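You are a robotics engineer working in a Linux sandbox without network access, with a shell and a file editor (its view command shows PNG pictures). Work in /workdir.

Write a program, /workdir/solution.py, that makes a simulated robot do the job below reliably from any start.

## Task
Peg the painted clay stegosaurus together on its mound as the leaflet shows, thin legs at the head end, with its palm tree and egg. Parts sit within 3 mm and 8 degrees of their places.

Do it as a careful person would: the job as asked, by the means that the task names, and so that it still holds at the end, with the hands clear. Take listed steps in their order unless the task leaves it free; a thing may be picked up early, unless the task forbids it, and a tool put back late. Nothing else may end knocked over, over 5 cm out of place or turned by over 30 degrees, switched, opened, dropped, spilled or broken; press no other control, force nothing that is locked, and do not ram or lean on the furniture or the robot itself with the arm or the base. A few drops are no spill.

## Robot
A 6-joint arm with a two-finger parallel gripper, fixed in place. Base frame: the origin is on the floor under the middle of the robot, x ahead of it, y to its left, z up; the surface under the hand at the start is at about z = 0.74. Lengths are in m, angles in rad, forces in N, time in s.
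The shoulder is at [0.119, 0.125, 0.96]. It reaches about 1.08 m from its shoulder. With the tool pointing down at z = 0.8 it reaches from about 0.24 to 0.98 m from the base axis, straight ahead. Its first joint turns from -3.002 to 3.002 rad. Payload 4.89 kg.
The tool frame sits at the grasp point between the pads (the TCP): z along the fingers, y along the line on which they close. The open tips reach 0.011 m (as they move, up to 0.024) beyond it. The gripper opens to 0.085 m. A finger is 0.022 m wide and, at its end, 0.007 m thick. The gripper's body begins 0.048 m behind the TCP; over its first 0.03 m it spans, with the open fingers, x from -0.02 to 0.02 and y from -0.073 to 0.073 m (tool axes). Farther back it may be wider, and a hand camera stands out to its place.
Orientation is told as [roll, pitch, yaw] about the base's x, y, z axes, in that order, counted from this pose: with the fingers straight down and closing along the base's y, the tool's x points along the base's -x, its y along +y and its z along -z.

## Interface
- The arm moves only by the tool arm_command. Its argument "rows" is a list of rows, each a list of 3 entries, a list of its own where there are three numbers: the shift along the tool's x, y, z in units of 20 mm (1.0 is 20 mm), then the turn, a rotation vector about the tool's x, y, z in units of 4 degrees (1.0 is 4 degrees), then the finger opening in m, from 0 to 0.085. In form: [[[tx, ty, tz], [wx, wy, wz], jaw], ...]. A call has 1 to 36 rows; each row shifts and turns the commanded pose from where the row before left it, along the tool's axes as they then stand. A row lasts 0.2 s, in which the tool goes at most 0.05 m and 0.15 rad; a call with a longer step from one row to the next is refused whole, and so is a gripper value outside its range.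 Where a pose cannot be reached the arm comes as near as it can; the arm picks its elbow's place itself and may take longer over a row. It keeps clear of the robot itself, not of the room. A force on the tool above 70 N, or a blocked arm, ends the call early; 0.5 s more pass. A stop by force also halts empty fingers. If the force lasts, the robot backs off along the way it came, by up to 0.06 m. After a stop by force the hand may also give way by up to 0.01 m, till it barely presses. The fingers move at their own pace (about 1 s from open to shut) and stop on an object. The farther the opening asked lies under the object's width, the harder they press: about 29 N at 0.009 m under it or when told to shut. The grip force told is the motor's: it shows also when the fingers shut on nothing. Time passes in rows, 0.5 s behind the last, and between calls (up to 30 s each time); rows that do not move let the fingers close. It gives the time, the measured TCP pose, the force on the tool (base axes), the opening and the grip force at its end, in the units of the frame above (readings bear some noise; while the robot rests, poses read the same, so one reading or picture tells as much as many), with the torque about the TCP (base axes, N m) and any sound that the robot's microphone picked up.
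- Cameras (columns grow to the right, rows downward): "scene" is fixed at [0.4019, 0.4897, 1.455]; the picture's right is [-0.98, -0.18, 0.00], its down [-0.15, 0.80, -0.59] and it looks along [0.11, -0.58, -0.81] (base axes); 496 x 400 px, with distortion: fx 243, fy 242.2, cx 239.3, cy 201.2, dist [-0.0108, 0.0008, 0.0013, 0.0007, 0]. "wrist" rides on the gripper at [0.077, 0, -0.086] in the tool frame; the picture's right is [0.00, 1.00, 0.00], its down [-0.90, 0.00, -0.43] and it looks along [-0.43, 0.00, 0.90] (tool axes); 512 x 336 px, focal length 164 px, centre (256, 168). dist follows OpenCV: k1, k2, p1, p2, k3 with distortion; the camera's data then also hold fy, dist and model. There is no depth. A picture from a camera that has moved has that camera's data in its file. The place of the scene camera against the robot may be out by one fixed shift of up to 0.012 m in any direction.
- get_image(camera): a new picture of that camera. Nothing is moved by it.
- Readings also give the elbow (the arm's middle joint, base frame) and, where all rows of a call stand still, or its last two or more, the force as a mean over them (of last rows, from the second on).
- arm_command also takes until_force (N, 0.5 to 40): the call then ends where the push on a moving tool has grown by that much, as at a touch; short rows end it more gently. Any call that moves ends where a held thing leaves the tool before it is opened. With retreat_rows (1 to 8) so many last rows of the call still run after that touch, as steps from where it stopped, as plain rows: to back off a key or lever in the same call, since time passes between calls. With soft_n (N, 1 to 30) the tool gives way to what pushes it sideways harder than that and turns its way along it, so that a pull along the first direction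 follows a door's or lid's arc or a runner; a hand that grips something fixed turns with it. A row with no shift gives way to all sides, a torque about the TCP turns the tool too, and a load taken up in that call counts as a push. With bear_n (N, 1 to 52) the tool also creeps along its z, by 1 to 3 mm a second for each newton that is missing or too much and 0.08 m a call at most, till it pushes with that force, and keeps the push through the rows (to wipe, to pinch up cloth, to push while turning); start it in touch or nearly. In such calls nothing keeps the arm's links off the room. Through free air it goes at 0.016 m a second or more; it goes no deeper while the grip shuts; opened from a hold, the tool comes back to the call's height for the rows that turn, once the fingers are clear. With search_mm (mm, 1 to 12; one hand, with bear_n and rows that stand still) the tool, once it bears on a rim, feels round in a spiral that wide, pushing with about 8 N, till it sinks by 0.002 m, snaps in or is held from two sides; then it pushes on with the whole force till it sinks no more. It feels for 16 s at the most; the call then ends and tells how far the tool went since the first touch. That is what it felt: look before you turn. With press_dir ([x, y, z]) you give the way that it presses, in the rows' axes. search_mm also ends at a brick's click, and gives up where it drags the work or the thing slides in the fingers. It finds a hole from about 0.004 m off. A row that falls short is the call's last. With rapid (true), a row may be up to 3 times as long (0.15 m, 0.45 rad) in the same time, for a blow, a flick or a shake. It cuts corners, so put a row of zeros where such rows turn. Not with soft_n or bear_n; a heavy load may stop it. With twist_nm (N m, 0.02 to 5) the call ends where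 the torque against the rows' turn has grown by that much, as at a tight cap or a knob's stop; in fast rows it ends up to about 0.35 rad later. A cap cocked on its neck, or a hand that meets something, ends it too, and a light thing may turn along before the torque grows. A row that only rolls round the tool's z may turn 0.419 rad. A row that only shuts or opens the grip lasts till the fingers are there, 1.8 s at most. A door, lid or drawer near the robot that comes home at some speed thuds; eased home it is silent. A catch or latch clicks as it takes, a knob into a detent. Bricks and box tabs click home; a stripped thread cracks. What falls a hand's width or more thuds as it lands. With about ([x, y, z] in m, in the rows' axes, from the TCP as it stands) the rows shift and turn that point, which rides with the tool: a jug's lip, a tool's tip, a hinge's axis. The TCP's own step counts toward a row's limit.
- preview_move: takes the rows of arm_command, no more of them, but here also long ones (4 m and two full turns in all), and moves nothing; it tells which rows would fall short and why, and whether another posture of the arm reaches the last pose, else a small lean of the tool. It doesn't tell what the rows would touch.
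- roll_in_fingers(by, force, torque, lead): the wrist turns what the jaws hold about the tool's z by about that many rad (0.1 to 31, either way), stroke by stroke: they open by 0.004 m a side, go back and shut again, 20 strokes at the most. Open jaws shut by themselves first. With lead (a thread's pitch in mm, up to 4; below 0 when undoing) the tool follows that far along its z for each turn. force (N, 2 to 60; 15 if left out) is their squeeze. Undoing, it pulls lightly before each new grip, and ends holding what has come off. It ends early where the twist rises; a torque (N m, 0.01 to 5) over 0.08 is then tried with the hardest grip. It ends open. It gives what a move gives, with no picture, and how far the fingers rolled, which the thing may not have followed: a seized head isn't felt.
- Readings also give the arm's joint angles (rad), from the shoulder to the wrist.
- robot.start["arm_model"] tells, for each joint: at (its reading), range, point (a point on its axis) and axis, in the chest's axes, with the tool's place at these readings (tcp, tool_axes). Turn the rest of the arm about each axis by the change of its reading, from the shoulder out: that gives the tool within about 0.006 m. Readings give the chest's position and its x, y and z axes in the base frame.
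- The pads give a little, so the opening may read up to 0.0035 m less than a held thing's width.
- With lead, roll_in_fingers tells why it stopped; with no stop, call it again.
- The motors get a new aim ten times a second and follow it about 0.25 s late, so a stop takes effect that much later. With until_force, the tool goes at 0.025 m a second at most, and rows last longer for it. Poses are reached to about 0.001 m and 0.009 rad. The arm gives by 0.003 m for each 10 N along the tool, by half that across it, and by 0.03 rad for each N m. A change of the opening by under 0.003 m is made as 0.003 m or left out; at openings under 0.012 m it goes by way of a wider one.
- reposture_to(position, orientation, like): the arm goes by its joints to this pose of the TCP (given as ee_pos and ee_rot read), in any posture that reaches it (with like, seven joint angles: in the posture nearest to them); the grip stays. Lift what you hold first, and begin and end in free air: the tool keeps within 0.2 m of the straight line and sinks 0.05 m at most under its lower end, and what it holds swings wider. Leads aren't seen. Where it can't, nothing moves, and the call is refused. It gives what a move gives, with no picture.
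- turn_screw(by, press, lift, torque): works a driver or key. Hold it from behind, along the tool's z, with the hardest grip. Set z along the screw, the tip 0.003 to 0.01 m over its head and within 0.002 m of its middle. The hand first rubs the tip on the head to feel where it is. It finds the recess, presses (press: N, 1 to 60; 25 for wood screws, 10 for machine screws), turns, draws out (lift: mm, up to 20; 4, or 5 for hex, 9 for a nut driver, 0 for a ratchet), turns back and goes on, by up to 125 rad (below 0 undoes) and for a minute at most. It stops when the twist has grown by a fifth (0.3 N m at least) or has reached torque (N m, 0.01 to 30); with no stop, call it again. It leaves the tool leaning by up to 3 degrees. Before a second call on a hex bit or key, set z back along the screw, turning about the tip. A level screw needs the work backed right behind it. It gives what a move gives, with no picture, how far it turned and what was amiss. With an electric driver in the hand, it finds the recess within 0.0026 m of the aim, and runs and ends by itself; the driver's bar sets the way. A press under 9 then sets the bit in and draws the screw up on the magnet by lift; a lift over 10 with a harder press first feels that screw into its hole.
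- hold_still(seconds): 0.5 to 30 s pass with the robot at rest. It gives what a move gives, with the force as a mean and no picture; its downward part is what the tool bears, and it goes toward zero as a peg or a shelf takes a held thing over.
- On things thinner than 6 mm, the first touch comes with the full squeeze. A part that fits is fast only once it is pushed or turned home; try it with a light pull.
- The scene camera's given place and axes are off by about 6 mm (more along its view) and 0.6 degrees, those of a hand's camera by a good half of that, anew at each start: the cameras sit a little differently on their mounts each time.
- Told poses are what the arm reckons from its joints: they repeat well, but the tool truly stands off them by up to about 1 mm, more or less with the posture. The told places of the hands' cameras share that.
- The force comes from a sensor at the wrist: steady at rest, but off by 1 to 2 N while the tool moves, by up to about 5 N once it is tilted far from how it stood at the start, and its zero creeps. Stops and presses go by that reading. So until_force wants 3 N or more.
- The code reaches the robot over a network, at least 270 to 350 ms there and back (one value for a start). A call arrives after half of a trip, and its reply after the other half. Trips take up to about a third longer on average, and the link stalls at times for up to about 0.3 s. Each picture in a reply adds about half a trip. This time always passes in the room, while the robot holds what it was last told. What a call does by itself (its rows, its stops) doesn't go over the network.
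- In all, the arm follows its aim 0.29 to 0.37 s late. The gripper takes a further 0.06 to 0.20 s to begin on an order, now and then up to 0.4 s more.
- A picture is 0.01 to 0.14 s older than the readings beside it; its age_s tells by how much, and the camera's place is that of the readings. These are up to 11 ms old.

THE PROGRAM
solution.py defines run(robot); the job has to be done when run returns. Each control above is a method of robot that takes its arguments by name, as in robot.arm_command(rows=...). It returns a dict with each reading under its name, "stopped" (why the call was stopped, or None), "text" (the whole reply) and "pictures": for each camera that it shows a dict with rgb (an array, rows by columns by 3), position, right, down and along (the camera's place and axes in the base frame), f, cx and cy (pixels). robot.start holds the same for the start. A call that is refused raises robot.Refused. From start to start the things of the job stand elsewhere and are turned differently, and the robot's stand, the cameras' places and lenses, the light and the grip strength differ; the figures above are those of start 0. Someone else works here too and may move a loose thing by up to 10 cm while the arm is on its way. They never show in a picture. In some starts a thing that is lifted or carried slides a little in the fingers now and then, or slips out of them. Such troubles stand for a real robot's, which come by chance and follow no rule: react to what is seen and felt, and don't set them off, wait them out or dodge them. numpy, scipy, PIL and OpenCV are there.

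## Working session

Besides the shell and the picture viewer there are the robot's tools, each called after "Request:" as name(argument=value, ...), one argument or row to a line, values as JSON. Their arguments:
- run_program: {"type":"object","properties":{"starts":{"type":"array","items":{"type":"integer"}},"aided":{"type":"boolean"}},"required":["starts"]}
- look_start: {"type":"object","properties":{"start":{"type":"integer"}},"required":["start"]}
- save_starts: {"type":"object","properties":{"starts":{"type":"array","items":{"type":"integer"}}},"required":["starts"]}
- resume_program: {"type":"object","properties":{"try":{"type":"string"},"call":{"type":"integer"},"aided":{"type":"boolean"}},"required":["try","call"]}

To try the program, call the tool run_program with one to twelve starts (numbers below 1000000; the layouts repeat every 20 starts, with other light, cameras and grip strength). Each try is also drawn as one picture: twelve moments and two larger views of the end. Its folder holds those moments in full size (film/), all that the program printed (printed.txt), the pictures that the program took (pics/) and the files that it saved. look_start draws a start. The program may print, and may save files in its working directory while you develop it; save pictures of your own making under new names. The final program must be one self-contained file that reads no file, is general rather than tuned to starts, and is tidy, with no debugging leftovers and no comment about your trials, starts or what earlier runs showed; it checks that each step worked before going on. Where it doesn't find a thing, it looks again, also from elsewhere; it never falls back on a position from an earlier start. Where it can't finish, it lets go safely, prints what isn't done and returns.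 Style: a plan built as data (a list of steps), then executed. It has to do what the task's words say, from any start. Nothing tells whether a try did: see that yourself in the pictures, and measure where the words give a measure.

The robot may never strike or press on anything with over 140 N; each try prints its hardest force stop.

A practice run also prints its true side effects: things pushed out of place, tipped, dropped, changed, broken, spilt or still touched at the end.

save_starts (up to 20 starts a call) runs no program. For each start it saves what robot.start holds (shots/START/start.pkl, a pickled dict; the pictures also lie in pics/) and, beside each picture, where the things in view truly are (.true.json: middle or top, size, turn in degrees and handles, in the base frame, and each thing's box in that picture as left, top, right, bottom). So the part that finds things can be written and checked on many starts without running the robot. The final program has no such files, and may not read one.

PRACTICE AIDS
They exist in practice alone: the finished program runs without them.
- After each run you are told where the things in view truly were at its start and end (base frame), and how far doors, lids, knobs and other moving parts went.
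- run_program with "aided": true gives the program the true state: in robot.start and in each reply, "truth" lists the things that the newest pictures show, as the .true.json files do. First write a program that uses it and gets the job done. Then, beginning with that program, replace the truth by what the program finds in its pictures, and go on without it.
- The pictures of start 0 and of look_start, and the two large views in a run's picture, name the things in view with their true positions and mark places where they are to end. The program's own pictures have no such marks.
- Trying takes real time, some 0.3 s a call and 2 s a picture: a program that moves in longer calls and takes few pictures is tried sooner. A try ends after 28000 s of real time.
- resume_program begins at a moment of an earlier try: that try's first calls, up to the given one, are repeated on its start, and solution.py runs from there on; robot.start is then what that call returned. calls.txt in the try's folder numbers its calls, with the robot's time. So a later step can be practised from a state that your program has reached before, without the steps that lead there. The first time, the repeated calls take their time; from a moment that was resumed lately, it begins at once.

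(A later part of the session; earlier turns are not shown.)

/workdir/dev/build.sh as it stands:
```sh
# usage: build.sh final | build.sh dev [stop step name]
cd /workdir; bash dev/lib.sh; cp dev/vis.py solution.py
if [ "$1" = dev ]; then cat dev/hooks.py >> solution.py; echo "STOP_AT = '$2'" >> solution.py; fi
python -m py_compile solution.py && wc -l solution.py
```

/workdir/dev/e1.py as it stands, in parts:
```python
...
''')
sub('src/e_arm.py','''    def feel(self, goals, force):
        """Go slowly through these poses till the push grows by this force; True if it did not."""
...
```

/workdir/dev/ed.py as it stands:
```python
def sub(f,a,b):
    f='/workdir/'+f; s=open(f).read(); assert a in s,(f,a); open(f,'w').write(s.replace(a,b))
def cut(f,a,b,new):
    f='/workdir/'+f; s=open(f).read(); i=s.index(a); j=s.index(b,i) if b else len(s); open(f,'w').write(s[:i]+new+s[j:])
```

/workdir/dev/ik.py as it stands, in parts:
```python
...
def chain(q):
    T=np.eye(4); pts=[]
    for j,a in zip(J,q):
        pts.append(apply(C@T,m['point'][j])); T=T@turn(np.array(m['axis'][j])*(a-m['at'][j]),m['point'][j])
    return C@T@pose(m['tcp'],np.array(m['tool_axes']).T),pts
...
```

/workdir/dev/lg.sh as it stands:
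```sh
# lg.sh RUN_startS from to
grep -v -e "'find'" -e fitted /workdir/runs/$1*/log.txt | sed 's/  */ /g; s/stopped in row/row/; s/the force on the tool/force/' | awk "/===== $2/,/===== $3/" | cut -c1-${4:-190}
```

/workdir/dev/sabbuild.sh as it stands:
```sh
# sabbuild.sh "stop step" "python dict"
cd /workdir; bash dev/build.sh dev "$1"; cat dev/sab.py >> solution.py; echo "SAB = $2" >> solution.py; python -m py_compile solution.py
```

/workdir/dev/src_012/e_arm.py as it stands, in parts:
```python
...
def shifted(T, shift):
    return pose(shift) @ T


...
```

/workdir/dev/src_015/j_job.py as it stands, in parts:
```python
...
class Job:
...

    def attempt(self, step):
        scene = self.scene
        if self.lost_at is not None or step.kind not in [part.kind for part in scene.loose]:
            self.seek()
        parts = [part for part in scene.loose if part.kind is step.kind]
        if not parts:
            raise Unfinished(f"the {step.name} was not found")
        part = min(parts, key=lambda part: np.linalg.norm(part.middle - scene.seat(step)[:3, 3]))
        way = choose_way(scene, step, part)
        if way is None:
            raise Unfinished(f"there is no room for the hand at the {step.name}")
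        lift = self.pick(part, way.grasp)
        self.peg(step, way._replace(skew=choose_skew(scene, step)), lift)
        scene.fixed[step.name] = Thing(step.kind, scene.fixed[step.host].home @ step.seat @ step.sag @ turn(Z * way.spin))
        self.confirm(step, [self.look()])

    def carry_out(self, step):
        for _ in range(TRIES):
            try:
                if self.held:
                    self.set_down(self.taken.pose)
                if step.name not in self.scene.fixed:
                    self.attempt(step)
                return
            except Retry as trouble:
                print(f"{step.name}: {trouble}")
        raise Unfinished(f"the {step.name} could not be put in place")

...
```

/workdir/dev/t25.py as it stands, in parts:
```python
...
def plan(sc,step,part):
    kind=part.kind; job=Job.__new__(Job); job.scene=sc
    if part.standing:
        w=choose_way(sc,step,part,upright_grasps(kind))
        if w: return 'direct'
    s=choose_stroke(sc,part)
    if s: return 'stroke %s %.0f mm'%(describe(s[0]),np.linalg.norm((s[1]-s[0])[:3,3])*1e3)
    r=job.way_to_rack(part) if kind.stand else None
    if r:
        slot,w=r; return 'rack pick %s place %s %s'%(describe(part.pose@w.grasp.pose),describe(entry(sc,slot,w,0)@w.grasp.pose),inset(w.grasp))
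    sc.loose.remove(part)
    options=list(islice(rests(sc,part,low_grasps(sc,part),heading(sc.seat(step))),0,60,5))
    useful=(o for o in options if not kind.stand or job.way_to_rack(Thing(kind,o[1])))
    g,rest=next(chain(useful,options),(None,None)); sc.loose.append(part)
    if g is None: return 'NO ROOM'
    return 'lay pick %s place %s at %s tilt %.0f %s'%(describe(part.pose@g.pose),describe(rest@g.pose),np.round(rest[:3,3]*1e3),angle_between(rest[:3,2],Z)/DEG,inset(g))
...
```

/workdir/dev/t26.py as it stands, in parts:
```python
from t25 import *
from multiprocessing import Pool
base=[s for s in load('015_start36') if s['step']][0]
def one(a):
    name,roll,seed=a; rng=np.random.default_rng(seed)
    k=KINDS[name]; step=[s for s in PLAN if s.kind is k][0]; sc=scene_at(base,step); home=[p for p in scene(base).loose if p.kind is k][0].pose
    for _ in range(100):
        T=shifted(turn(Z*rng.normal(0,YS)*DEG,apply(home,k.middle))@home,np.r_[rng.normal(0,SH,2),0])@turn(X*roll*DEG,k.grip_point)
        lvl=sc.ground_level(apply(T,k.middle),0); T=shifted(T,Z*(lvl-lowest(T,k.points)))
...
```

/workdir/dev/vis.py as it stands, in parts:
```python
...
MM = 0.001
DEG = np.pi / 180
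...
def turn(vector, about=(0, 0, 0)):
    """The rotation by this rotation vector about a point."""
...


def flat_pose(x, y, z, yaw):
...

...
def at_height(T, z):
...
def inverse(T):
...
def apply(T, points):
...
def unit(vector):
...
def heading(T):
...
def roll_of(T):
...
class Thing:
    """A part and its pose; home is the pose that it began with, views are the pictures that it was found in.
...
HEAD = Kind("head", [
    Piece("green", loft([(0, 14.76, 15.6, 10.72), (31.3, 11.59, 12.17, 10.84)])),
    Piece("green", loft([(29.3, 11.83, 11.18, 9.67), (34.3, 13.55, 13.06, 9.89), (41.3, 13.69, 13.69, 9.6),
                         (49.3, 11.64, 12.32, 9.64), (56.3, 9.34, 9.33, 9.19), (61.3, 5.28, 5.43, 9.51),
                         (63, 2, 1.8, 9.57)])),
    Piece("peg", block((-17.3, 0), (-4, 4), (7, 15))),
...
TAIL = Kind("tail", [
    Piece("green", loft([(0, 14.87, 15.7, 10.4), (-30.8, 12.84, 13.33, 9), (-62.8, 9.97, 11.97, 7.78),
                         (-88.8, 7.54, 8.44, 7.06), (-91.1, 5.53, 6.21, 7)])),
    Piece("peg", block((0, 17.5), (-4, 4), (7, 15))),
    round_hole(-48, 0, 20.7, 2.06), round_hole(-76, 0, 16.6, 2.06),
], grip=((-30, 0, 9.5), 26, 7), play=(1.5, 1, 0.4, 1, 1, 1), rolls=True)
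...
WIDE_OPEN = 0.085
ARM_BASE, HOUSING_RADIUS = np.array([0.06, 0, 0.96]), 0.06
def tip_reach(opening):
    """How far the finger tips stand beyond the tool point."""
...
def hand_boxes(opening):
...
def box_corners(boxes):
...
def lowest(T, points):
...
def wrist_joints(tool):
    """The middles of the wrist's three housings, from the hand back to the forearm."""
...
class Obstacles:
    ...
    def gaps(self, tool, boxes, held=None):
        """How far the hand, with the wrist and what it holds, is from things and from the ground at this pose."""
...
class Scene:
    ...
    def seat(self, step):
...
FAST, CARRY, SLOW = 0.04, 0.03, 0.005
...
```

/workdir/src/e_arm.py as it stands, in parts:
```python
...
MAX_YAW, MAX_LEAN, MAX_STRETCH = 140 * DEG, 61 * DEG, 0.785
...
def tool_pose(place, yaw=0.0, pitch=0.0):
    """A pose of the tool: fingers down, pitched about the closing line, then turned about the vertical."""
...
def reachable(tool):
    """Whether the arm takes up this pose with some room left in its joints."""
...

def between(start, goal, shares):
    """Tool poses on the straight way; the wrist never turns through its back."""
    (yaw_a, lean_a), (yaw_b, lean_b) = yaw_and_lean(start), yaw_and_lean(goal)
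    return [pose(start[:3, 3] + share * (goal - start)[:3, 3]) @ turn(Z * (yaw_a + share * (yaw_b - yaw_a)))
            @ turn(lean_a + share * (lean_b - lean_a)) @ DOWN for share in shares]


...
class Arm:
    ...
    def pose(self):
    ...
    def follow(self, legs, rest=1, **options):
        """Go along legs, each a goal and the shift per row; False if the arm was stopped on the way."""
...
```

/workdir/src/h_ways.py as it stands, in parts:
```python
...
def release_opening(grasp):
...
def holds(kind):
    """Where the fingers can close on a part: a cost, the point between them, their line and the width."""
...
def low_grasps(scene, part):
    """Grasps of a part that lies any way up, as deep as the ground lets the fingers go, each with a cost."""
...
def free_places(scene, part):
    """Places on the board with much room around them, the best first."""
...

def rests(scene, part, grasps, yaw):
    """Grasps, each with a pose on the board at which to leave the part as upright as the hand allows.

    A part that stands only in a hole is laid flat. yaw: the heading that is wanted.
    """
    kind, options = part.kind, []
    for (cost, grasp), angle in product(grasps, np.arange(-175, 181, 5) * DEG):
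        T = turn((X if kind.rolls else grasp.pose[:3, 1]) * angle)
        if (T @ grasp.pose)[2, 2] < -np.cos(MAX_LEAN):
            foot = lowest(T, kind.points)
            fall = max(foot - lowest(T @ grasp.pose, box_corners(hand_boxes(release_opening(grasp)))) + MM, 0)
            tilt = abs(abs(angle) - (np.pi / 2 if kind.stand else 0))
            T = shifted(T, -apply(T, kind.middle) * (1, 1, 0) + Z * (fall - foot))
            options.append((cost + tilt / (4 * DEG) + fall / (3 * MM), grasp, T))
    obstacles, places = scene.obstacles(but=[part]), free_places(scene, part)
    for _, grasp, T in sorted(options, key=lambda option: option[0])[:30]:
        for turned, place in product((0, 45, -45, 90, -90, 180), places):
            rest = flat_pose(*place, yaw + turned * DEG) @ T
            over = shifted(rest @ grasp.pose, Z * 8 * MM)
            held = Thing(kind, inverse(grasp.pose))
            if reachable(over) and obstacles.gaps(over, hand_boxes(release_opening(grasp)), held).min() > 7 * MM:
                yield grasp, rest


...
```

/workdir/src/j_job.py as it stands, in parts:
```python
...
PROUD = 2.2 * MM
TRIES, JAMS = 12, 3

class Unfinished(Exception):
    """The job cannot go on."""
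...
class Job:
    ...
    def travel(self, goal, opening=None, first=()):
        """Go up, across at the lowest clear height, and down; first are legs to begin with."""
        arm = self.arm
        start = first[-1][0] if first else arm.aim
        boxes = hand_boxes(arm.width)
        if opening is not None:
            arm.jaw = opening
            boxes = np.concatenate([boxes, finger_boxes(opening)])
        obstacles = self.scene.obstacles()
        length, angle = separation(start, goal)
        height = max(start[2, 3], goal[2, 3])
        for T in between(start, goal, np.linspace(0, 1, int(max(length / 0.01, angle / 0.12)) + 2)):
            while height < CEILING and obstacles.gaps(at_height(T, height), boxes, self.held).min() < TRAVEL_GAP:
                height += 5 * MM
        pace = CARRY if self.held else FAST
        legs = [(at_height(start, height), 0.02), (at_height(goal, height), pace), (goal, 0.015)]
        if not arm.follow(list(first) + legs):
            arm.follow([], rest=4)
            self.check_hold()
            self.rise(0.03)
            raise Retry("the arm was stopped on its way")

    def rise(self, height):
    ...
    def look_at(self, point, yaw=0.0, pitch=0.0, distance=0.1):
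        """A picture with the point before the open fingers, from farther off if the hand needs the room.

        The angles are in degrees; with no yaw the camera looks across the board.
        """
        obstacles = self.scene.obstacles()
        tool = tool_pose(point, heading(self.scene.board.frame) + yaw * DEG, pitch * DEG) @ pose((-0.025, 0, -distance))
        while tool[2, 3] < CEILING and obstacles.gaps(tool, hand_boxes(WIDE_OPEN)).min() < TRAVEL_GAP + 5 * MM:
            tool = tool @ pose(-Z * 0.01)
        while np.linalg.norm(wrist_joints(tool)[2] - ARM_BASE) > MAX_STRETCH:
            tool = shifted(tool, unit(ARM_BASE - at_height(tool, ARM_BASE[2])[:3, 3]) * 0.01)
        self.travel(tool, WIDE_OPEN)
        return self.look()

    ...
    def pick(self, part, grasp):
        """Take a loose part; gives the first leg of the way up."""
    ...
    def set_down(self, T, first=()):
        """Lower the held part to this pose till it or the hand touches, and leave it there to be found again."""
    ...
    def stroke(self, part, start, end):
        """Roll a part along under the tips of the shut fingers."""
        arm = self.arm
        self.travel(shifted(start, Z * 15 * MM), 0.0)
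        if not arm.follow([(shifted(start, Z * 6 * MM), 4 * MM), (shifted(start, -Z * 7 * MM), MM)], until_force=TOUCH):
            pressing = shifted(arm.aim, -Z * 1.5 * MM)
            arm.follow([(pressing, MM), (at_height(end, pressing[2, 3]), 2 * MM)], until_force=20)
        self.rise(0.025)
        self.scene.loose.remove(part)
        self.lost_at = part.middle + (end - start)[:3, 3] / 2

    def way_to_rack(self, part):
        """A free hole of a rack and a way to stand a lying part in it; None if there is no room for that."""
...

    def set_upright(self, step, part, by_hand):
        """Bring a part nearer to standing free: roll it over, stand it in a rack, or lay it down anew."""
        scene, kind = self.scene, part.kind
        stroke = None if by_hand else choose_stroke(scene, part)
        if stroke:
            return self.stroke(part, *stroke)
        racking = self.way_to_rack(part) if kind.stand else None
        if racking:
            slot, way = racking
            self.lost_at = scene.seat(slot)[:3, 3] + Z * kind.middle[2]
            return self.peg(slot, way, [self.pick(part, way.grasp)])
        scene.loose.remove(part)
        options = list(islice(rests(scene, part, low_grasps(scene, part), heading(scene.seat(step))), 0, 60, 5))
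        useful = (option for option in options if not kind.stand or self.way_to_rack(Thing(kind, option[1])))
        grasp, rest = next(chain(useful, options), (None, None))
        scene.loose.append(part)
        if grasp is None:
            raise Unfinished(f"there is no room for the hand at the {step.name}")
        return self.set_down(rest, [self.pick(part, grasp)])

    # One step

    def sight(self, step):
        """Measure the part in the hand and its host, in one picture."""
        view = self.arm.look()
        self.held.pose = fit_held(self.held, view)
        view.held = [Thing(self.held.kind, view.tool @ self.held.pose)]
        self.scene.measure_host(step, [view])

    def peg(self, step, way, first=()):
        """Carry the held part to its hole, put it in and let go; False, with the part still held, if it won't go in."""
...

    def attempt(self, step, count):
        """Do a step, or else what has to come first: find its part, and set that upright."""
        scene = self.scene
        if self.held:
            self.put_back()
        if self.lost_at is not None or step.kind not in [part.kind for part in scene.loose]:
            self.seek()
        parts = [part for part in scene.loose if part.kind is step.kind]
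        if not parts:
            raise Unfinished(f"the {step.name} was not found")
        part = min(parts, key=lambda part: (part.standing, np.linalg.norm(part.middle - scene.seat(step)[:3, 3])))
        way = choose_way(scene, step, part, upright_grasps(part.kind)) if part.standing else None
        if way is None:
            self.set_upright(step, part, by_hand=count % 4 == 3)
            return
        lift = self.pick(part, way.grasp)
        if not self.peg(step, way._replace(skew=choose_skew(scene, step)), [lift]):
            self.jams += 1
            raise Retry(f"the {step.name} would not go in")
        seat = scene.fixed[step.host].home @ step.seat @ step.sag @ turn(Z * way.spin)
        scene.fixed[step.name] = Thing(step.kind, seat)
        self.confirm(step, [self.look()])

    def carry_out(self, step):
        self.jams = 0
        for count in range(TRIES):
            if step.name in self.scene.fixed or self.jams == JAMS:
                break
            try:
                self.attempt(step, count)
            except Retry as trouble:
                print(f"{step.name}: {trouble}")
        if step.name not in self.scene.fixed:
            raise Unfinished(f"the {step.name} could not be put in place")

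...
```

```bash
cd /workdir/runs; for s in 0 2 4; do echo "--- $s"; grep -E "=====|MADE OUT|>>|PRINT|DROPPED|STOP|Trace|Error" 019_start$s/log.txt | sed 's/  */ /g' | awk '/===== body/,0' | grep -v -e "enter/advance" -e "advance/feel" | cut -c1-200; done
```

```text
--- 0
===== body cpu 17.0
 192.7 attempt/peg [772.4 364.7 844.2] yaw -90 lean [-27.9 -0.2] e [-1.1 -0.6 -3.1] F [-0.1 0.4 -6.5] w 56.8 STOP None 
 195.5 attempt/peg [772. 364.9 844.3] yaw -90 lean [-28. -0.2] e [ -1.5 -0.4 -53. ] F [ 0.1 0.2 -2.3] w 77.2 STOP None 
DROPPED body
PRINT body: the body slipped out
 >> SEEK cpu 17
 MADE OUT body near [782. 389. 762.] score 1.01 (array([775., 369., 780.]), 'roll 0', 'standing', 'body true-believed [-0.2 -0.1 -0.4] yaw -93.0 (87.6) tilt 0 (0.0)') cpu 7
===== head cpu 25.7
DROPPED head
PRINT head: the head slipped out
 >> SEEK cpu 26
PRINT Stopped: the head was not found.
PRINT Not done: head, tail, front yellow plate, front orange plate, red plate, hind orange plate, hind yellow plate, inner tail spike, outer tail spike, egg, palm trunk, palm crown
--- 2
===== body cpu 17.0
DROPPED body
PRINT body: the body slipped out
 >> SEEK cpu 17
 MADE OUT body near [781. 385. 762.] score 1.02 (array([773., 365., 780.]), 'roll 0', 'standing', 'body true-believed [ 0.8 -0.1 -0.4] yaw -90.0 (90.0) tilt 0 (0.0)') cpu 8
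===== head cpu 26.3
DROPPED head
PRINT head: the head slipped out
 >> SEEK cpu 27
 MADE OUT head near [643. 342. 762.] score 0.94 (array([642., 334., 764.]), 'roll -154', '', 'head true-believed [ 0.2 0. -0.9] yaw -88.0 (92.1) tilt 167 (153.7)') cpu 8
 >> SET_UPRIGHT cpu 35
 >> SET_DOWN cpu 38
 357.9 g/set_down [601.3 319.3 782.2] yaw 43 lean [55.3 -2.6] e [ 0.1 -0.1 0.3] F [-3.2 0.4 2.5] w 26.8 STOP stopped in row 15: the force on the tool 
 >> SEEK cpu 38
 MADE OUT head near [572. 357. 762.] score 0.93 (array([569., 351., 765.]), 'roll 110', '', 'head true-believed [ 0. 0.5 -1.3] yaw -144.0 (35.7) tilt 111 (109.7)') cpu 7
 >> SET_UPRIGHT cpu 45
 >> SET_DOWN cpu 46
 >> SEEK cpu 46
 MADE OUT head near [665. 458. 762.] score 0.91 (array([661., 452., 765.]), 'roll -118', '', 'head true-believed [-0. 0.1 -1.1] yaw -82.0 (97.3) tilt 119 (117.7)') cpu 7
 >> SET_UPRIGHT cpu 54
 >> SET_DOWN cpu 56
 474.9 g/set_down [600.8 321.6 782.2] yaw -137 lean [-55.5 2.4] e [1. 0.2 0.8] F [-3.2 0.4 2.7] w 26.0 STOP stopped in row 15: the force on the tool 
 >> SEEK cpu 56
 MADE OUT head near [553. 378. 762.] score 0.94 (array([551., 372., 768.]), 'roll 67', '', 'head true-believed [ 0.7 -0.2 -1.1] yaw -148.0 (31.9) tilt 66 (67.4)') cpu 6
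 >> SET_UPRIGHT cpu 62
PRINT head: the head was not where it had been seen
 >> SEEK cpu 62
 MADE OUT head near [607. 426. 762.] score 0.95 (array([599., 421., 764.]), 'roll -152', '', 'head true-believed [ 0.7 0. -0.9] yaw -133.0 (46.7) tilt 168 (151.6)') cpu 7
 >> SET_UPRIGHT cpu 69
 >> STROKE cpu 69
 558.1 g/stroke [597.6 428.6 800.8] yaw -43 lean [0.1 0.1] e [-0.5 0.5 5.2] F [-0.4 0.1 0.3] w 0.0 STOP stopped in row 14: the force on the tool 
 >> SEEK cpu 69
 MADE OUT head near [612. 416. 762.] score 0.89 (array([607., 413., 765.]), 'roll -117', '', 'head true-believed [ 0.2 1.1 -1.3] yaw -131.0 (48.6) tilt 119 (116.6)') cpu 8
 >> SET_UPRIGHT cpu 77
 >> STROKE cpu 77
 592.5 g/stroke [606.8 419.3 802. ] yaw -41 lean [-0.1 -0.1] e [0.6 0.1 6.1] F [-0.1 -0.1 0.1] w 0.0 STOP stopped in row 13: the force on the tool 
 >> SEEK cpu 77
 MADE OUT head near [619. 409. 762.] score 0.93 (array([614., 406., 767.]), 'roll -79', '', 'head true-believed [ 0.3 0. -0.9] yaw -128.0 (51.5) tilt 80 (79.4)') cpu 8
 >> SET_UPRIGHT cpu 85
 >> SET_DOWN cpu 87
 649.0 g/set_down [595.3 403.4 782.1] yaw -46 lean [-49.5 1. ] e [-0.9 1.3 2.5] F [-1.8 -1.8 -1.6] w 27.2 STOP stopped in row 14: the force on the tool 
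 >> SEEK cpu 87
 655.9 look_at/travel [611.9 420.3 889.3] yaw -46 lean [-49.5 1. ] e [22.9 31.8 -9.6] F [-1.8 -1.5 -3. ] w 84.8 STOP None 
 659.2 travel/rise [610.7 418.5 903.9] yaw -46 lean [-49. 1.] e [ -1.2 -1.8 -15.4] F [-1.4 -1.8 -2.5] w 84.8 STOP None 
PRINT head: the arm was stopped on its way
 >> SEEK cpu 87
 660.6 scan/travel [609.2 418.6 913.1] yaw -46 lean [-48.9 1. ] e [-107.4 0.9 -29. ] F [-1.8 -1.9 -2.6] w 84.8 STOP None 
 663.9 travel/rise [607.5 416.6 927.6] yaw -46 lean [-48.7 1. ] e [ -1.7 -2. -15.5] F [-1.6 -2. -2.7] w 84.8 STOP None 
PRINT head: the arm was stopped on its way
 >> SEEK cpu 87
 665.1 scan/travel [606.6 415.7 935.5] yaw -46 lean [-48.5 1. ] e [-110. -2. -6.6] F [-1.7 -1.8 -2.5] w 84.8 STOP None 
 668.2 travel/rise [605.5 414.6 942.3] yaw -46 lean [-48.4 1. ] e [ -1.1 -1.1 -23.2] F [-1.7 -1.9 -2.6] w 84.8 STOP None 
PRINT head: the arm was stopped on its way
 >> SEEK cpu 87
 MADE OUT head near [587. 398. 762.] score 0.99 (array([591., 392., 765.]), 'roll -0', 'standing', 'head true-believed [ 0.5 0.4 -0.2] yaw -40.0 (141.0) tilt 0 (0.0)') cpu 8
 >> SET_UPRIGHT cpu 96
 >> SET_DOWN cpu 97
 726.7 g/set_down [768.5 334.3 780.7] yaw -89 lean [ 0.6 -0.2] e [1.2 1.5 3.6] F [0.4 0.7 0.3] w 25.6 STOP stopped in row 14: the force on the tool 
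PRINT Stopped: the head could not be put in place.
PRINT Not done: head, tail, front yellow plate, front orange plate, red plate, hind orange plate, hind yellow plate, inner tail spike, outer tail spike, egg, palm trunk, palm crown
--- 4
===== body cpu 17.1
DROPPED body
PRINT body: the body slipped out
 >> SEEK cpu 18
 MADE OUT body near [804. 384. 761.] score 1.03 (array([796., 375., 780.]), 'roll 0', 'standing', 'body true-believed [-0.4 -0.4 0.1] yaw -91.0 (89.1) tilt 0 (0.0)') cpu 8
===== head cpu 26.4
DROPPED head
PRINT head: the head slipped out
 >> SEEK cpu 27
 MADE OUT head near [629. 355. 761.] score 0.99 (array([625., 345., 765.]), 'roll 0', 'standing', 'head true-believed [-0.6 -0.5 0.4] yaw -119.0 (61.6) tilt 0 (0.0)') cpu 8
===== tail cpu 35.4
DROPPED tail
PRINT tail: the tail slipped out
 >> SEEK cpu 36
 MADE OUT tail near [694. 298. 761.] score 1.02 (array([692., 306., 764.]), 'roll -0', 'standing', 'tail true-believed [-1.3 -0.7 -0.4] yaw -89.0 (90.6) tilt 0 (0.0)') cpu 7
===== front yellow plate cpu 43.9
PRINT Stopped: dev stop.
PRINT Not done: front yellow plate, front orange plate, red plate, hind orange plate, hind yellow plate, inner tail spike, outer tail spike, egg, palm trunk, palm crown
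```

```bash
cd /workdir/runs; sed 's/  */ /g; s/stopped in row/row/; s/the force on the tool/force/' 019_start2/log.txt | awk '$1>=335 && $1<=362 || $1>=500 && $1<=600 || /fit \[.remeasure/ && 0' | grep -v -e look_at -e " look " -e "^[A-Z=]" | cut -c1-170; grep -A12 "SET_UPRIGHT cpu 62" 019_start2/log.txt | grep fit | cut -c1-200
```

```text
 340.3 close_on/travel [625.6 336.7 814.1] yaw 93 lean [-18.8 0. ] e [-0.4 0.5 -1.2] F [1. 0.3 0.7] w 40.8 
 344.1 go_down/feel [635. 337.2 786.8] yaw 93 lean [-20. 0.3] e [ 0.2 0.4 -1. ] F [1.4 0.6 0.9] w 40.8 
 346.6 go_down/feel [636.4 337. 781.7] yaw 93 lean [-19.9 0.3] e [-0.4 0.1 -0.5] F [1.2 0.5 1.9] w 40.8 
 348.0 close_on/go_down [636.4 337.2 782.8] yaw 93 lean [-20. 0.4] e [ 0.2 0.3 -1.3] F [0.9 0.8 0.4] w 40.8 
 349.6 close_on/grip [636.4 337.2 782.9] yaw 93 lean [-20. 0.3] e [ 0.2 0.3 -1.2] F [1.2 0.8 1. ] w 26.8 
 354.0 set_down/travel [602. 319.2 802.3] yaw 43 lean [55.4 -2.6] e [ 0.8 -0.2 -0.8] F [-3.6 0.5 1.6] w 26.8 
 357.9 g/set_down [601.3 319.3 782.2] yaw 43 lean [55.3 -2.6] e [ 0.1 -0.1 0.3] F [-3.2 0.4 2.5] w 26.8 STOP row 15: force 
 359.2 set_down/rise [601.3 319.5 786.9] yaw 43 lean [55.3 -2.6] e [0. 0.2 0.2] F [-2.9 0.1 1. ] w 26.8 
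 360.8 let_go/grip [601.3 319.5 787. ] yaw 43 lean [55.3 -2.6] e [0. 0.2 0.3] F [-3.2 0. 1.6] w 33.5 
 515.7 close_on/travel [563.2 360. 813.8] yaw 32 lean [22.5 -0. ] e [ 0.2 0.4 -0.2] F [-1.7 0.3 1.2] w 40.4 
 554.4 stroke/travel [597.6 428.1 817.4] yaw -43 lean [0.1 0.1] e [-0.5 0. -0.2] F [0. 0.2 0.3] w 0.0 
 558.1 g/stroke [597.6 428.6 800.8] yaw -43 lean [0.1 0.1] e [-0.5 0.5 5.2] F [-0.4 0.1 0.3] w 0.0 STOP row 14: force 
 563.1 g/stroke [619.8 408.6 801.2] yaw -43 lean [0.2 0.1] e [ 1.3 -0.2 1.9] F [0.3 0.8 3.5] w 0.0 
 565.1 stroke/rise [618.6 408.4 824.2] yaw -43 lean [0.1 0.1] e [ 0.1 -0.4 -0.1] F [-0.5 0.1 -0.6] w 0.0 
 589.0 stroke/travel [606.6 419.2 817.3] yaw -41 lean [-0.1 -0.1] e [ 0.4 0. -0.6] F [0.1 0.3 0.4] w 0.0 
 592.5 g/stroke [606.8 419.3 802. ] yaw -41 lean [-0.1 -0.1] e [0.6 0.1 6.1] F [-0.1 -0.1 0.1] w 0.0 STOP row 13: force 
 599.8 g/stroke [645.2 385. 800.7] yaw -41 lean [-0.1 0. ] e [-0.7 0.8 0.2] F [-0.4 0.1 0. ] w 0.0 
   fit ['remeasure', 'measure'] head  v [66] sup 0.01 n 106 err 2.16 d [3.22 2.7  2.76] [-1.7  2.3 -6.9] at [554.1 375.3 771.1] hd 24.9
```

```bash
cd /workdir/dev; python - <<'E'
from ed import *
sub('src/e_arm.py','''def between(start, goal, shares):''','''def within_reach(tool):
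    """A pose drawn in toward the robot as far as the arm's length demands."""
    while np.linalg.norm(wrist_joints(tool)[2] - ARM_BASE) > MAX_STRETCH:
        tool = shifted(tool, unit(ARM_BASE - at_height(tool, ARM_BASE[2])[:3, 3]) * 5 * MM)
    return tool


def between(start, goal, shares):''')
sub('src/j_job.py','''        while np.linalg.norm(wrist_joints(tool)[2] - ARM_BASE) > MAX_STRETCH:
            tool = shifted(tool, unit(ARM_BASE - at_height(tool, ARM_BASE[2])[:3, 3]) * 0.01)
        self.travel(tool, WIDE_OPEN)
''','''        self.travel(within_reach(tool), WIDE_OPEN)
''')
sub('src/j_job.py','''        pace = CARRY if self.held else FAST
        legs = [(at_height(start, height), 0.02), (at_height(goal, height), pace), (goal, 0.015)]
''','''        up, over = (within_reach(at_height(T, height)) for T in (start, goal))
        legs = [(up, 0.02), (over, CARRY if self.held else FAST), (goal, 0.015)]
''')
cut('src/h_ways.py','def rests(',None,'''def needs_rolling(part):
    return part.kind in (HEAD, TAIL) and abs(roll_of(part.pose)) > 40 * DEG


def rests(scene, part, grasps, yaw):
    """Grasps, each with a pose on the board at which to leave the part; yaw is the heading that is wanted.

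    It is left as upright as the hand allows, flat if it stands only in a hole, and as it lay if it has to be rolled.
    """
    kind, options = part.kind, []
    wanted = [roll_of(part.pose)] if needs_rolling(part) else [-np.pi / 2, np.pi / 2] if kind.stand else [0]
    for (cost, grasp), angle in product(grasps, np.arange(-175, 181, 5) * DEG):
        T = turn((X if kind.rolls else grasp.pose[:3, 1]) * angle)
        if (T @ grasp.pose)[2, 2] < -np.cos(MAX_LEAN):
            foot = lowest(T, kind.points)
            fall = max(foot - lowest(T @ grasp.pose, box_corners(hand_boxes(release_opening(grasp)))) + MM, 0)
            T = shifted(T, -apply(T, kind.middle) * (1, 1, 0) + Z * (fall - foot))
            options.append((cost + abs(angle - np.array(wanted)).min() / (4 * DEG) + fall / (3 * MM), grasp, T))
    obstacles, places = scene.obstacles(but=[part]), free_places(scene, part)
    for _, grasp, T in sorted(options, key=lambda option: option[0])[:30]:
        for turned, place in product((0, 45, -45, 90, -90, 180), places):
            rest = flat_pose(*place, yaw + turned * DEG) @ T
            over = shifted(rest @ grasp.pose, Z * 8 * MM)
            held = Thing(kind, inverse(grasp.pose))
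            if reachable(over) and obstacles.gaps(over, hand_boxes(release_opening(grasp)), held).min() > 7 * MM:
                yield grasp, rest


def choose_stroke(scene, part):
    """Where the shut fingers begin and end a stroke that rolls a head or tail toward its belly; None without room."""
    kind, roll = part.kind, roll_of(part.pose)
    middle, radius = apply(part.pose, kind.grip_point), kind.width / 2
    if not needs_rolling(part) or abs(middle[2] - radius - scene.floor) > 6 * MM:
        return None
    obstacles = scene.obstacles(but=[part])
    for sign in (-np.sign(roll), np.sign(roll))[:2 if abs(roll) > 160 * DEG else 1]:
        way = sign * unit(np.cross(part.pose[:3, 0], Z))
        yaw = (np.arctan2(way[1], way[0]) + np.pi / 2) % np.pi - np.pi / 2
        start = tool_pose(middle - way * 8 * MM + Z * (radius + tip_reach(0)), yaw)
        end = shifted(start, way * 2 * radius * min(abs(roll), 70 * DEG))
        rolled = [shifted(part.pose, way * share * (radius * abs(roll) + 5 * MM) + Z * 5 * MM) for share in (0.5, 1)]
        if all(reachable(tool) and scene.board.holds(apply(T, kind.middle), -0.02)
               and obstacles.gaps(tool, hand_boxes(0), Thing(kind, inverse(tool) @ T)).min() > 2 * MM
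               for tool, T in zip((start, end), rolled)):
            return start, end
    return None
''')
sub('src/j_job.py','''            pressing = shifted(arm.aim, -Z * 1.5 * MM)
            arm.follow([(pressing, MM), (at_height(end, pressing[2, 3]), 2 * MM)], until_force=20)
        self.rise(0.025)
''','''            pressing = shifted(arm.aim, -Z * 4 * MM)
            arm.follow([(pressing, MM), (at_height(end, pressing[2, 3]), 2 * MM)], until_force=25)
        arm.follow([(shifted(arm.aim, Z * 8 * MM), MM), (shifted(arm.aim, Z * 0.025), 0.012)])
''')
cut('src/j_job.py','    def set_upright(','    # One step','''    def set_upright(self, step, part):
        """Bring a part nearer to standing free: roll it over, stand it in a rack, or lay it where there is room."""
        scene, kind = self.scene, part.kind
        stroke = choose_stroke(scene, part)
        if stroke:
            return self.stroke(part, *stroke)
        racking = self.way_to_rack(part) if kind.stand else None
        if racking:
            slot, way = racking
            self.lost_at = scene.seat(slot)[:3, 3] + Z * kind.middle[2]
            return self.peg(slot, way, [self.pick(part, way.grasp)])

        def helps(option):
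            laid = Thing(kind, option[1])
            return self.way_to_rack(laid) if kind.stand else not needs_rolling(laid) or choose_stroke(scene, laid)

        scene.loose.remove(part)
        options = list(islice(rests(scene, part, low_grasps(scene, part), heading(scene.seat(step))), 0, 60, 5))
        grasp, rest = next(chain(filter(helps, options), options), (None, None))
        scene.loose.append(part)
        if grasp is None:
            raise Unfinished(f"there is no room for the hand at the {step.name}")
        return self.set_down(rest, [self.pick(part, grasp)])

''')
sub('src/j_job.py','self.set_upright(step, part, by_hand=count % 4 == 3)','self.set_upright(step, part)')
sub('src/j_job.py','def attempt(self, step, count):','def attempt(self, step):')
sub('src/j_job.py','for count in range(TRIES):','for _ in range(TRIES):')
sub('src/j_job.py','self.attempt(step, count)','self.attempt(step)')
sub('src/j_job.py','TRIES, JAMS = 12, 3','TRIES, JAMS = 16, 3')
sub('dev/t25.py',"if not kind.stand or job.way_to_rack(Thing(kind,o[1])))","if (job.way_to_rack(Thing(kind,o[1])) if kind.stand else not needs_rolling(Thing(kind,o[1])) or choose_stroke(sc,Thing(kind,o[1]))))")
E
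bash lib.sh; export OMP_NUM_THREADS=1; timeout 550 python t26.py 25 .04 1 | tail -16
```

```text
head  roll    0 hd   99 [512. 376. 753.]: lay pick yaw -81 lean 15 place yaw -90 lean 15 at [765. 308. 752.] tilt 0 w 25 tip 2.0 side 11.0 1s
head  roll    0 hd  163 [590. 459. 765.]: lay pick yaw -17 lean 0 place yaw -90 lean 0 at [765. 308. 752.] tilt 0 w 24 tip 6.0 side 11.0 1s
head  roll   54 hd  111 [634. 379. 769.]: stroke yaw 21 lean 0 25 mm 0s
head  roll  -54 hd   96 [591. 427. 769.]: stroke yaw 6 lean 0 25 mm 0s
head  roll  111 hd   82 [557. 383. 766.]: lay pick yaw -98 lean 6 place yaw -90 lean 5 at [753. 308. 771.] tilt 110 w 25 tip 6.0 side 11.0 1s
head  roll -111 hd   57 [623. 356. 766.]: lay pick yaw -123 lean 9 place yaw -90 lean 10 at [777. 308. 771.] tilt 110 w 25 tip 6.0 side 11.0 2s
head  roll  134 hd  130 [610. 377. 766.]: stroke yaw 40 lean 0 32 mm 0s
head  roll -153 hd   69 [595. 343. 765.]: stroke yaw -21 lean 0 32 mm 0s
tail  roll    0 hd  115 [599. 334. 765.]: direct 0s
tail  roll    0 hd   74 [679. 402. 765.]: direct 0s
tail  roll   55 hd   90 [717. 309. 769.]: stroke yaw -0 lean 0 25 mm 0s
tail  roll  -55 hd   76 [694. 369. 769.]: stroke yaw -14 lean 0 25 mm 0s
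tail  roll  105 hd   69 [753. 329. 766.]: stroke yaw -21 lean 0 32 mm 0s
tail  roll -105 hd   74 [712. 366. 766.]: stroke yaw -16 lean 0 32 mm 0s
tail  roll  166 hd   84 [656. 374. 765.]: stroke yaw -6 lean 0 32 mm 0s
tail  roll -166 hd   45 [658. 365. 765.]: stroke yaw -45 lean 0 32 mm 0s
```

```bash
cd /workdir/dev; bash sabbuild.sh "front yellow plate" "{2:{'head':(-55,20,70,0),'tail':(-55,-15,50,0)}, 5:{'head':(-58,0,45,0),'tail':(-45,25,70,0)}, 6:{'head':(-40,-25,70,0.1),'tail':(30,-30,70,0)}, 7:{'body':(-55,20,80,0),'head':(-30,30,70,0.1),'tail':(-58,0,70,0)}}"
```

```text
2095 solution.py
```

Request:
run_program(
  starts=[2,5,6,7],
  aided=true,
)

```text
start 2: the program ran to its end; ended at 279 s after 125 calls; force stops 0; side effects: none; picture: runs/020_start2/film.png
truly, at the start (base frame, m): thin green leg middle [0.578, 0.225, 0.782], turned -90.0 degrees; thin green leg middle [0.578, 0.125, 0.782], turned -90.0 degrees; thick green leg middle [0.578, 0.075, 0.782], turned -90.0 degrees; thick green leg middle [0.578, 0.175, 0.782], turned -90.0 degrees; green dinosaur body middle [0.773, 0.365, 0.78], turned -90.0 degrees; green dinosaur head middle [0.588, 0.378, 0.765], turned -90.0 degrees; green dinosaur tail middle [0.678, 0.363, 0.764], turned -90.0 degrees; yellow back plate middle [0.583, -0.065, 0.771], turned -90.0 degrees; orange back plate middle [0.583, -0.185, 0.774], turned -90.0 degrees; red back plate middle [0.643, -0.065, 0.778], turned -90.0 degrees; orange back plate middle [0.583, -0.125, 0.774], turned -90.0 degrees; yellow back plate middle [0.643, -0.125, 0.771], turned -90.0 degrees; cream tail spike middle [0.643, -0.185, 0.774], turned -90.0 degrees; cream tail spike middle [0.578, -0.005, 0.774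], turned -90.0 degrees; brown palm trunk middle [0.728, -0.065, 0.814], turned -90.0 degrees; green palm crown middle [0.793, -0.13, 0.765], turned -90.0 degrees
truly, at the end (base frame, m): thin green leg middle [0.722, 0.15, 0.788], turned -90.0 degrees; thick green leg middle [0.722, 0.09, 0.788], turned -90.0 degrees; green dinosaur body middle [0.738, 0.12, 0.834], turned -90.0 degrees; green dinosaur head middle [0.652, 0.326, 0.764], turned -81.0 degrees; green dinosaur tail middle [0.679, 0.363, 0.764], turned -89.0 degrees; yellow back plate middle [0.583, -0.065, 0.771], turned -90.0 degrees; orange back plate middle [0.583, -0.185, 0.774], turned -90.0 degrees; red back plate middle [0.643, -0.065, 0.778], turned -90.0 degrees; orange back plate middle [0.583, -0.125, 0.774], turned -90.0 degrees; yellow back plate middle [0.643, -0.125, 0.771], turned -90.0 degrees; cream tail spike middle [0.643, -0.185, 0.774], turned -90.0 degrees; brown palm trunk middle [0.728, -0.065, 0.814], turned -90.0 degrees; green palm crown middle [0.793, -0.13, 0.765], turned -90.0 degrees; blue clay egg middle [0.728, -0.185, 0.772], turned -90.0 degrees; brown clay mound middle [0.738, 0.12, 0.762], turned -90.0 degrees; figure parts board middle [0.688, 0.12, 0.753], turned -90.0 degrees
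head: the head slipped out
Stopped: there is no room for the hand at the head.
Not done: head, tail, front yellow plate, front orange plate, red plate, hind orange plate, hind yellow plate, inner tail spike, outer tail spike, egg, palm trunk, palm crown

start 5: the program ran to its end; ended at 544 s after 221 calls; force stops 0; side effects: none; picture: runs/020_start5/film.png
truly, at the start (base frame, m): thin green leg middle [0.578, 0.225, 0.782], turned -90.0 degrees; thin green leg middle [0.578, 0.125, 0.782], turned -90.0 degrees; thick green leg middle [0.578, 0.075, 0.782], turned -90.0 degrees; thick green leg middle [0.578, 0.175, 0.782], turned -90.0 degrees; green dinosaur body middle [0.773, 0.365, 0.78], turned -90.0 degrees; green dinosaur head middle [0.588, 0.378, 0.765], turned -90.0 degrees; green dinosaur tail middle [0.678, 0.363, 0.764], turned -90.0 degrees; yellow back plate middle [0.583, -0.065, 0.771], turned -90.0 degrees; orange back plate middle [0.583, -0.185, 0.774], turned -90.0 degrees; red back plate middle [0.643, -0.065, 0.778], turned -90.0 degrees; orange back plate middle [0.583, -0.125, 0.774], turned -90.0 degrees; yellow back plate middle [0.643, -0.125, 0.771], turned -90.0 degrees; cream tail spike middle [0.643, -0.185, 0.774], turned -90.0 degrees; cream tail spike middle [0.578, -0.005, 0.774], turned -90.0 degrees; brown palm trunk middle [0.728, -0.065, 0.814], turned -90.0 degrees; green palm crown middle [0.793, -0.13, 0.765], turned -90.0 degrees
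truly, at the end (base frame, m): thin green leg middle [0.723, 0.15, 0.788], turned -90.0 degrees; thick green leg middle [0.723, 0.09, 0.788], turned -90.0 degrees; green dinosaur body middle [0.738, 0.121, 0.834], turned -90.0 degrees; green dinosaur head middle [0.738, 0.217, 0.821], turned -90.0 degrees; green dinosaur tail middle [0.738, 0.011, 0.82], turned -90.0 degrees; yellow back plate middle [0.583, -0.065, 0.771], turned -90.0 degrees; orange back plate middle [0.583, -0.185, 0.774], turned -90.0 degrees; red back plate middle [0.643, -0.065, 0.778], turned -90.0 degrees; orange back plate middle [0.583, -0.125, 0.774], turned -90.0 degrees; yellow back plate middle [0.643, -0.125, 0.771], turned -90.0 degrees; cream tail spike middle [0.578, -0.005, 0.774], turned -90.0 degrees; brown palm trunk middle [0.728, -0.065, 0.814], turned -90.0 degrees; green palm crown middle [0.793, -0.13, 0.765], turned -90.0 degrees; blue clay egg middle [0.728, -0.185, 0.772], turned -90.0 degrees; brown clay mound middle [0.738, 0.12, 0.762], turned -90.0 degrees; figure parts board middle [0.688, 0.12, 0.753], turned -90.0 degrees
head: the head slipped out
tail: the tail slipped out
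Stopped: dev stop.
Not done: front yellow plate, front orange plate, red plate, hind orange plate, hind yellow plate, inner tail spike, outer tail spike, egg, palm trunk, palm crown

start 6: the program ran to its end; ended at 515 s after 227 calls; force stops 0; side effects: none; picture: runs/020_start6/film.png
truly, at the start (base frame, m): thin green leg middle [0.578, 0.225, 0.782], turned -90.0 degrees; thin green leg middle [0.578, 0.125, 0.782], turned -90.0 degrees; thick green leg middle [0.578, 0.075, 0.782], turned -90.0 degrees; thick green leg middle [0.578, 0.175, 0.782], turned -90.0 degrees; green dinosaur body middle [0.773, 0.365, 0.78], turned -90.0 degrees; green dinosaur head middle [0.588, 0.378, 0.765], turned -90.0 degrees; green dinosaur tail middle [0.678, 0.363, 0.764], turned -90.0 degrees; yellow back plate middle [0.583, -0.065, 0.771], turned -90.0 degrees; orange back plate middle [0.583, -0.185, 0.774], turned -90.0 degrees; red back plate middle [0.643, -0.065, 0.778], turned -90.0 degrees; orange back plate middle [0.583, -0.125, 0.774], turned -90.0 degrees; yellow back plate middle [0.643, -0.125, 0.771], turned -90.0 degrees; cream tail spike middle [0.578, -0.005, 0.774], turned -90.0 degrees; brown palm trunk middle [0.728, -0.065, 0.814], turned -90.0 degrees; green palm crown middle [0.793, -0.13, 0.765], turned -90.0 degrees; blue clay egg middle [0.728, -0.185, 0.772], turned -90.0 degrees
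truly, at the end (base frame, m): thin green leg middle [0.723, 0.151, 0.788], turned -89.0 degrees; thick green leg middle [0.723, 0.091, 0.788], turned -91.0 degrees; green dinosaur body middle [0.739, 0.121, 0.834], turned -90.0 degrees; green dinosaur head middle [0.739, 0.217, 0.821], turned -90.0 degrees; green dinosaur tail middle [0.739, 0.011, 0.82], turned -90.0 degrees; yellow back plate middle [0.583, -0.065, 0.771], turned -90.0 degrees; orange back plate middle [0.583, -0.185, 0.774], turned -90.0 degrees; red back plate middle [0.643, -0.065, 0.778], turned -90.0 degrees; orange back plate middle [0.583, -0.125, 0.774], turned -90.0 degrees; cream tail spike middle [0.578, -0.005, 0.774], turned -90.0 degrees; brown palm trunk middle [0.728, -0.065, 0.814], turned -90.0 degrees; green palm crown middle [0.793, -0.13, 0.765], turned -90.0 degrees; blue clay egg middle [0.728, -0.185, 0.772], turned -90.0 degrees; brown clay mound middle [0.738, 0.12, 0.762], turned -90.0 degrees; figure parts board middle [0.688, 0.12, 0.753], turned -90.0 degrees; dinosaur leaflet middle [0.998, 0.226, 0.873], turned -95.0 degrees
head: the head slipped out
tail: the tail slipped out
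Stopped: dev stop.
Not done: front yellow plate, front orange plate, red plate, hind orange plate, hind yellow plate, inner tail spike, outer tail spike, egg, palm trunk, palm crown

start 7: the program ran to its end; ended at 610 s after 245 calls; force stops 0; side effects: none; picture: runs/020_start7/film.png
truly, at the start (base frame, m): thin green leg middle [0.578, 0.225, 0.782], turned -90.0 degrees; thin green leg middle [0.578, 0.125, 0.782], turned -90.0 degrees; thick green leg middle [0.578, 0.075, 0.782], turned -90.0 degrees; thick green leg middle [0.578, 0.175, 0.782], turned -90.0 degrees; green dinosaur body middle [0.773, 0.365, 0.78], turned -90.0 degrees; green dinosaur head middle [0.588, 0.378, 0.765], turned -90.0 degrees; green dinosaur tail middle [0.678, 0.363, 0.764], turned -90.0 degrees; yellow back plate middle [0.583, -0.065, 0.771], turned -90.0 degrees; orange back plate middle [0.583, -0.185, 0.774], turned -90.0 degrees; red back plate middle [0.643, -0.065, 0.778], turned -90.0 degrees; orange back plate middle [0.583, -0.125, 0.774], turned -90.0 degrees; yellow back plate middle [0.643, -0.125, 0.771], turned -90.0 degrees; cream tail spike middle [0.643, -0.185, 0.774], turned -90.0 degrees; cream tail spike middle [0.578, -0.005, 0.774], turned -90.0 degrees; brown palm trunk middle [0.728, -0.065, 0.814], turned -90.0 degrees; green palm crown middle [0.793, -0.13, 0.765], turned -90.0 degrees
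truly, at the end (base frame, m): thin green leg middle [0.722, 0.15, 0.788], turned -90.0 degrees; thick green leg middle [0.723, 0.09, 0.788], turned -90.0 degrees; green dinosaur body middle [0.738, 0.121, 0.834], turned -90.0 degrees; green dinosaur head middle [0.738, 0.217, 0.821], turned -90.0 degrees; green dinosaur tail middle [0.737, 0.011, 0.82], turned -90.0 degrees; yellow back plate middle [0.583, -0.065, 0.771], turned -90.0 degrees; orange back plate middle [0.583, -0.185, 0.774], turned -90.0 degrees; red back plate middle [0.643, -0.065, 0.778], turned -90.0 degrees; orange back plate middle [0.583, -0.125, 0.774], turned -90.0 degrees; yellow back plate middle [0.643, -0.125, 0.771], turned -90.0 degrees; cream tail spike middle [0.643, -0.185, 0.774], turned -90.0 degrees; cream tail spike middle [0.578, -0.005, 0.774], turned -90.0 degrees; brown palm trunk middle [0.728, -0.065, 0.814], turned -90.0 degrees; green palm crown middle [0.793, -0.13, 0.765], turned -90.0 degrees; blue clay egg middle [0.728, -0.185, 0.772], turned -90.0 degrees; brown clay mound middle [0.738, 0.12, 0.762], turned -90.0 degrees
body: the body slipped out
head: the head slipped out
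tail: the tail slipped out
Stopped: dev stop.
Not done: front yellow plate, front orange plate, red plate, hind orange plate, hind yellow plate, inner tail spike, outer tail spike, egg, palm trunk, palm crown
```

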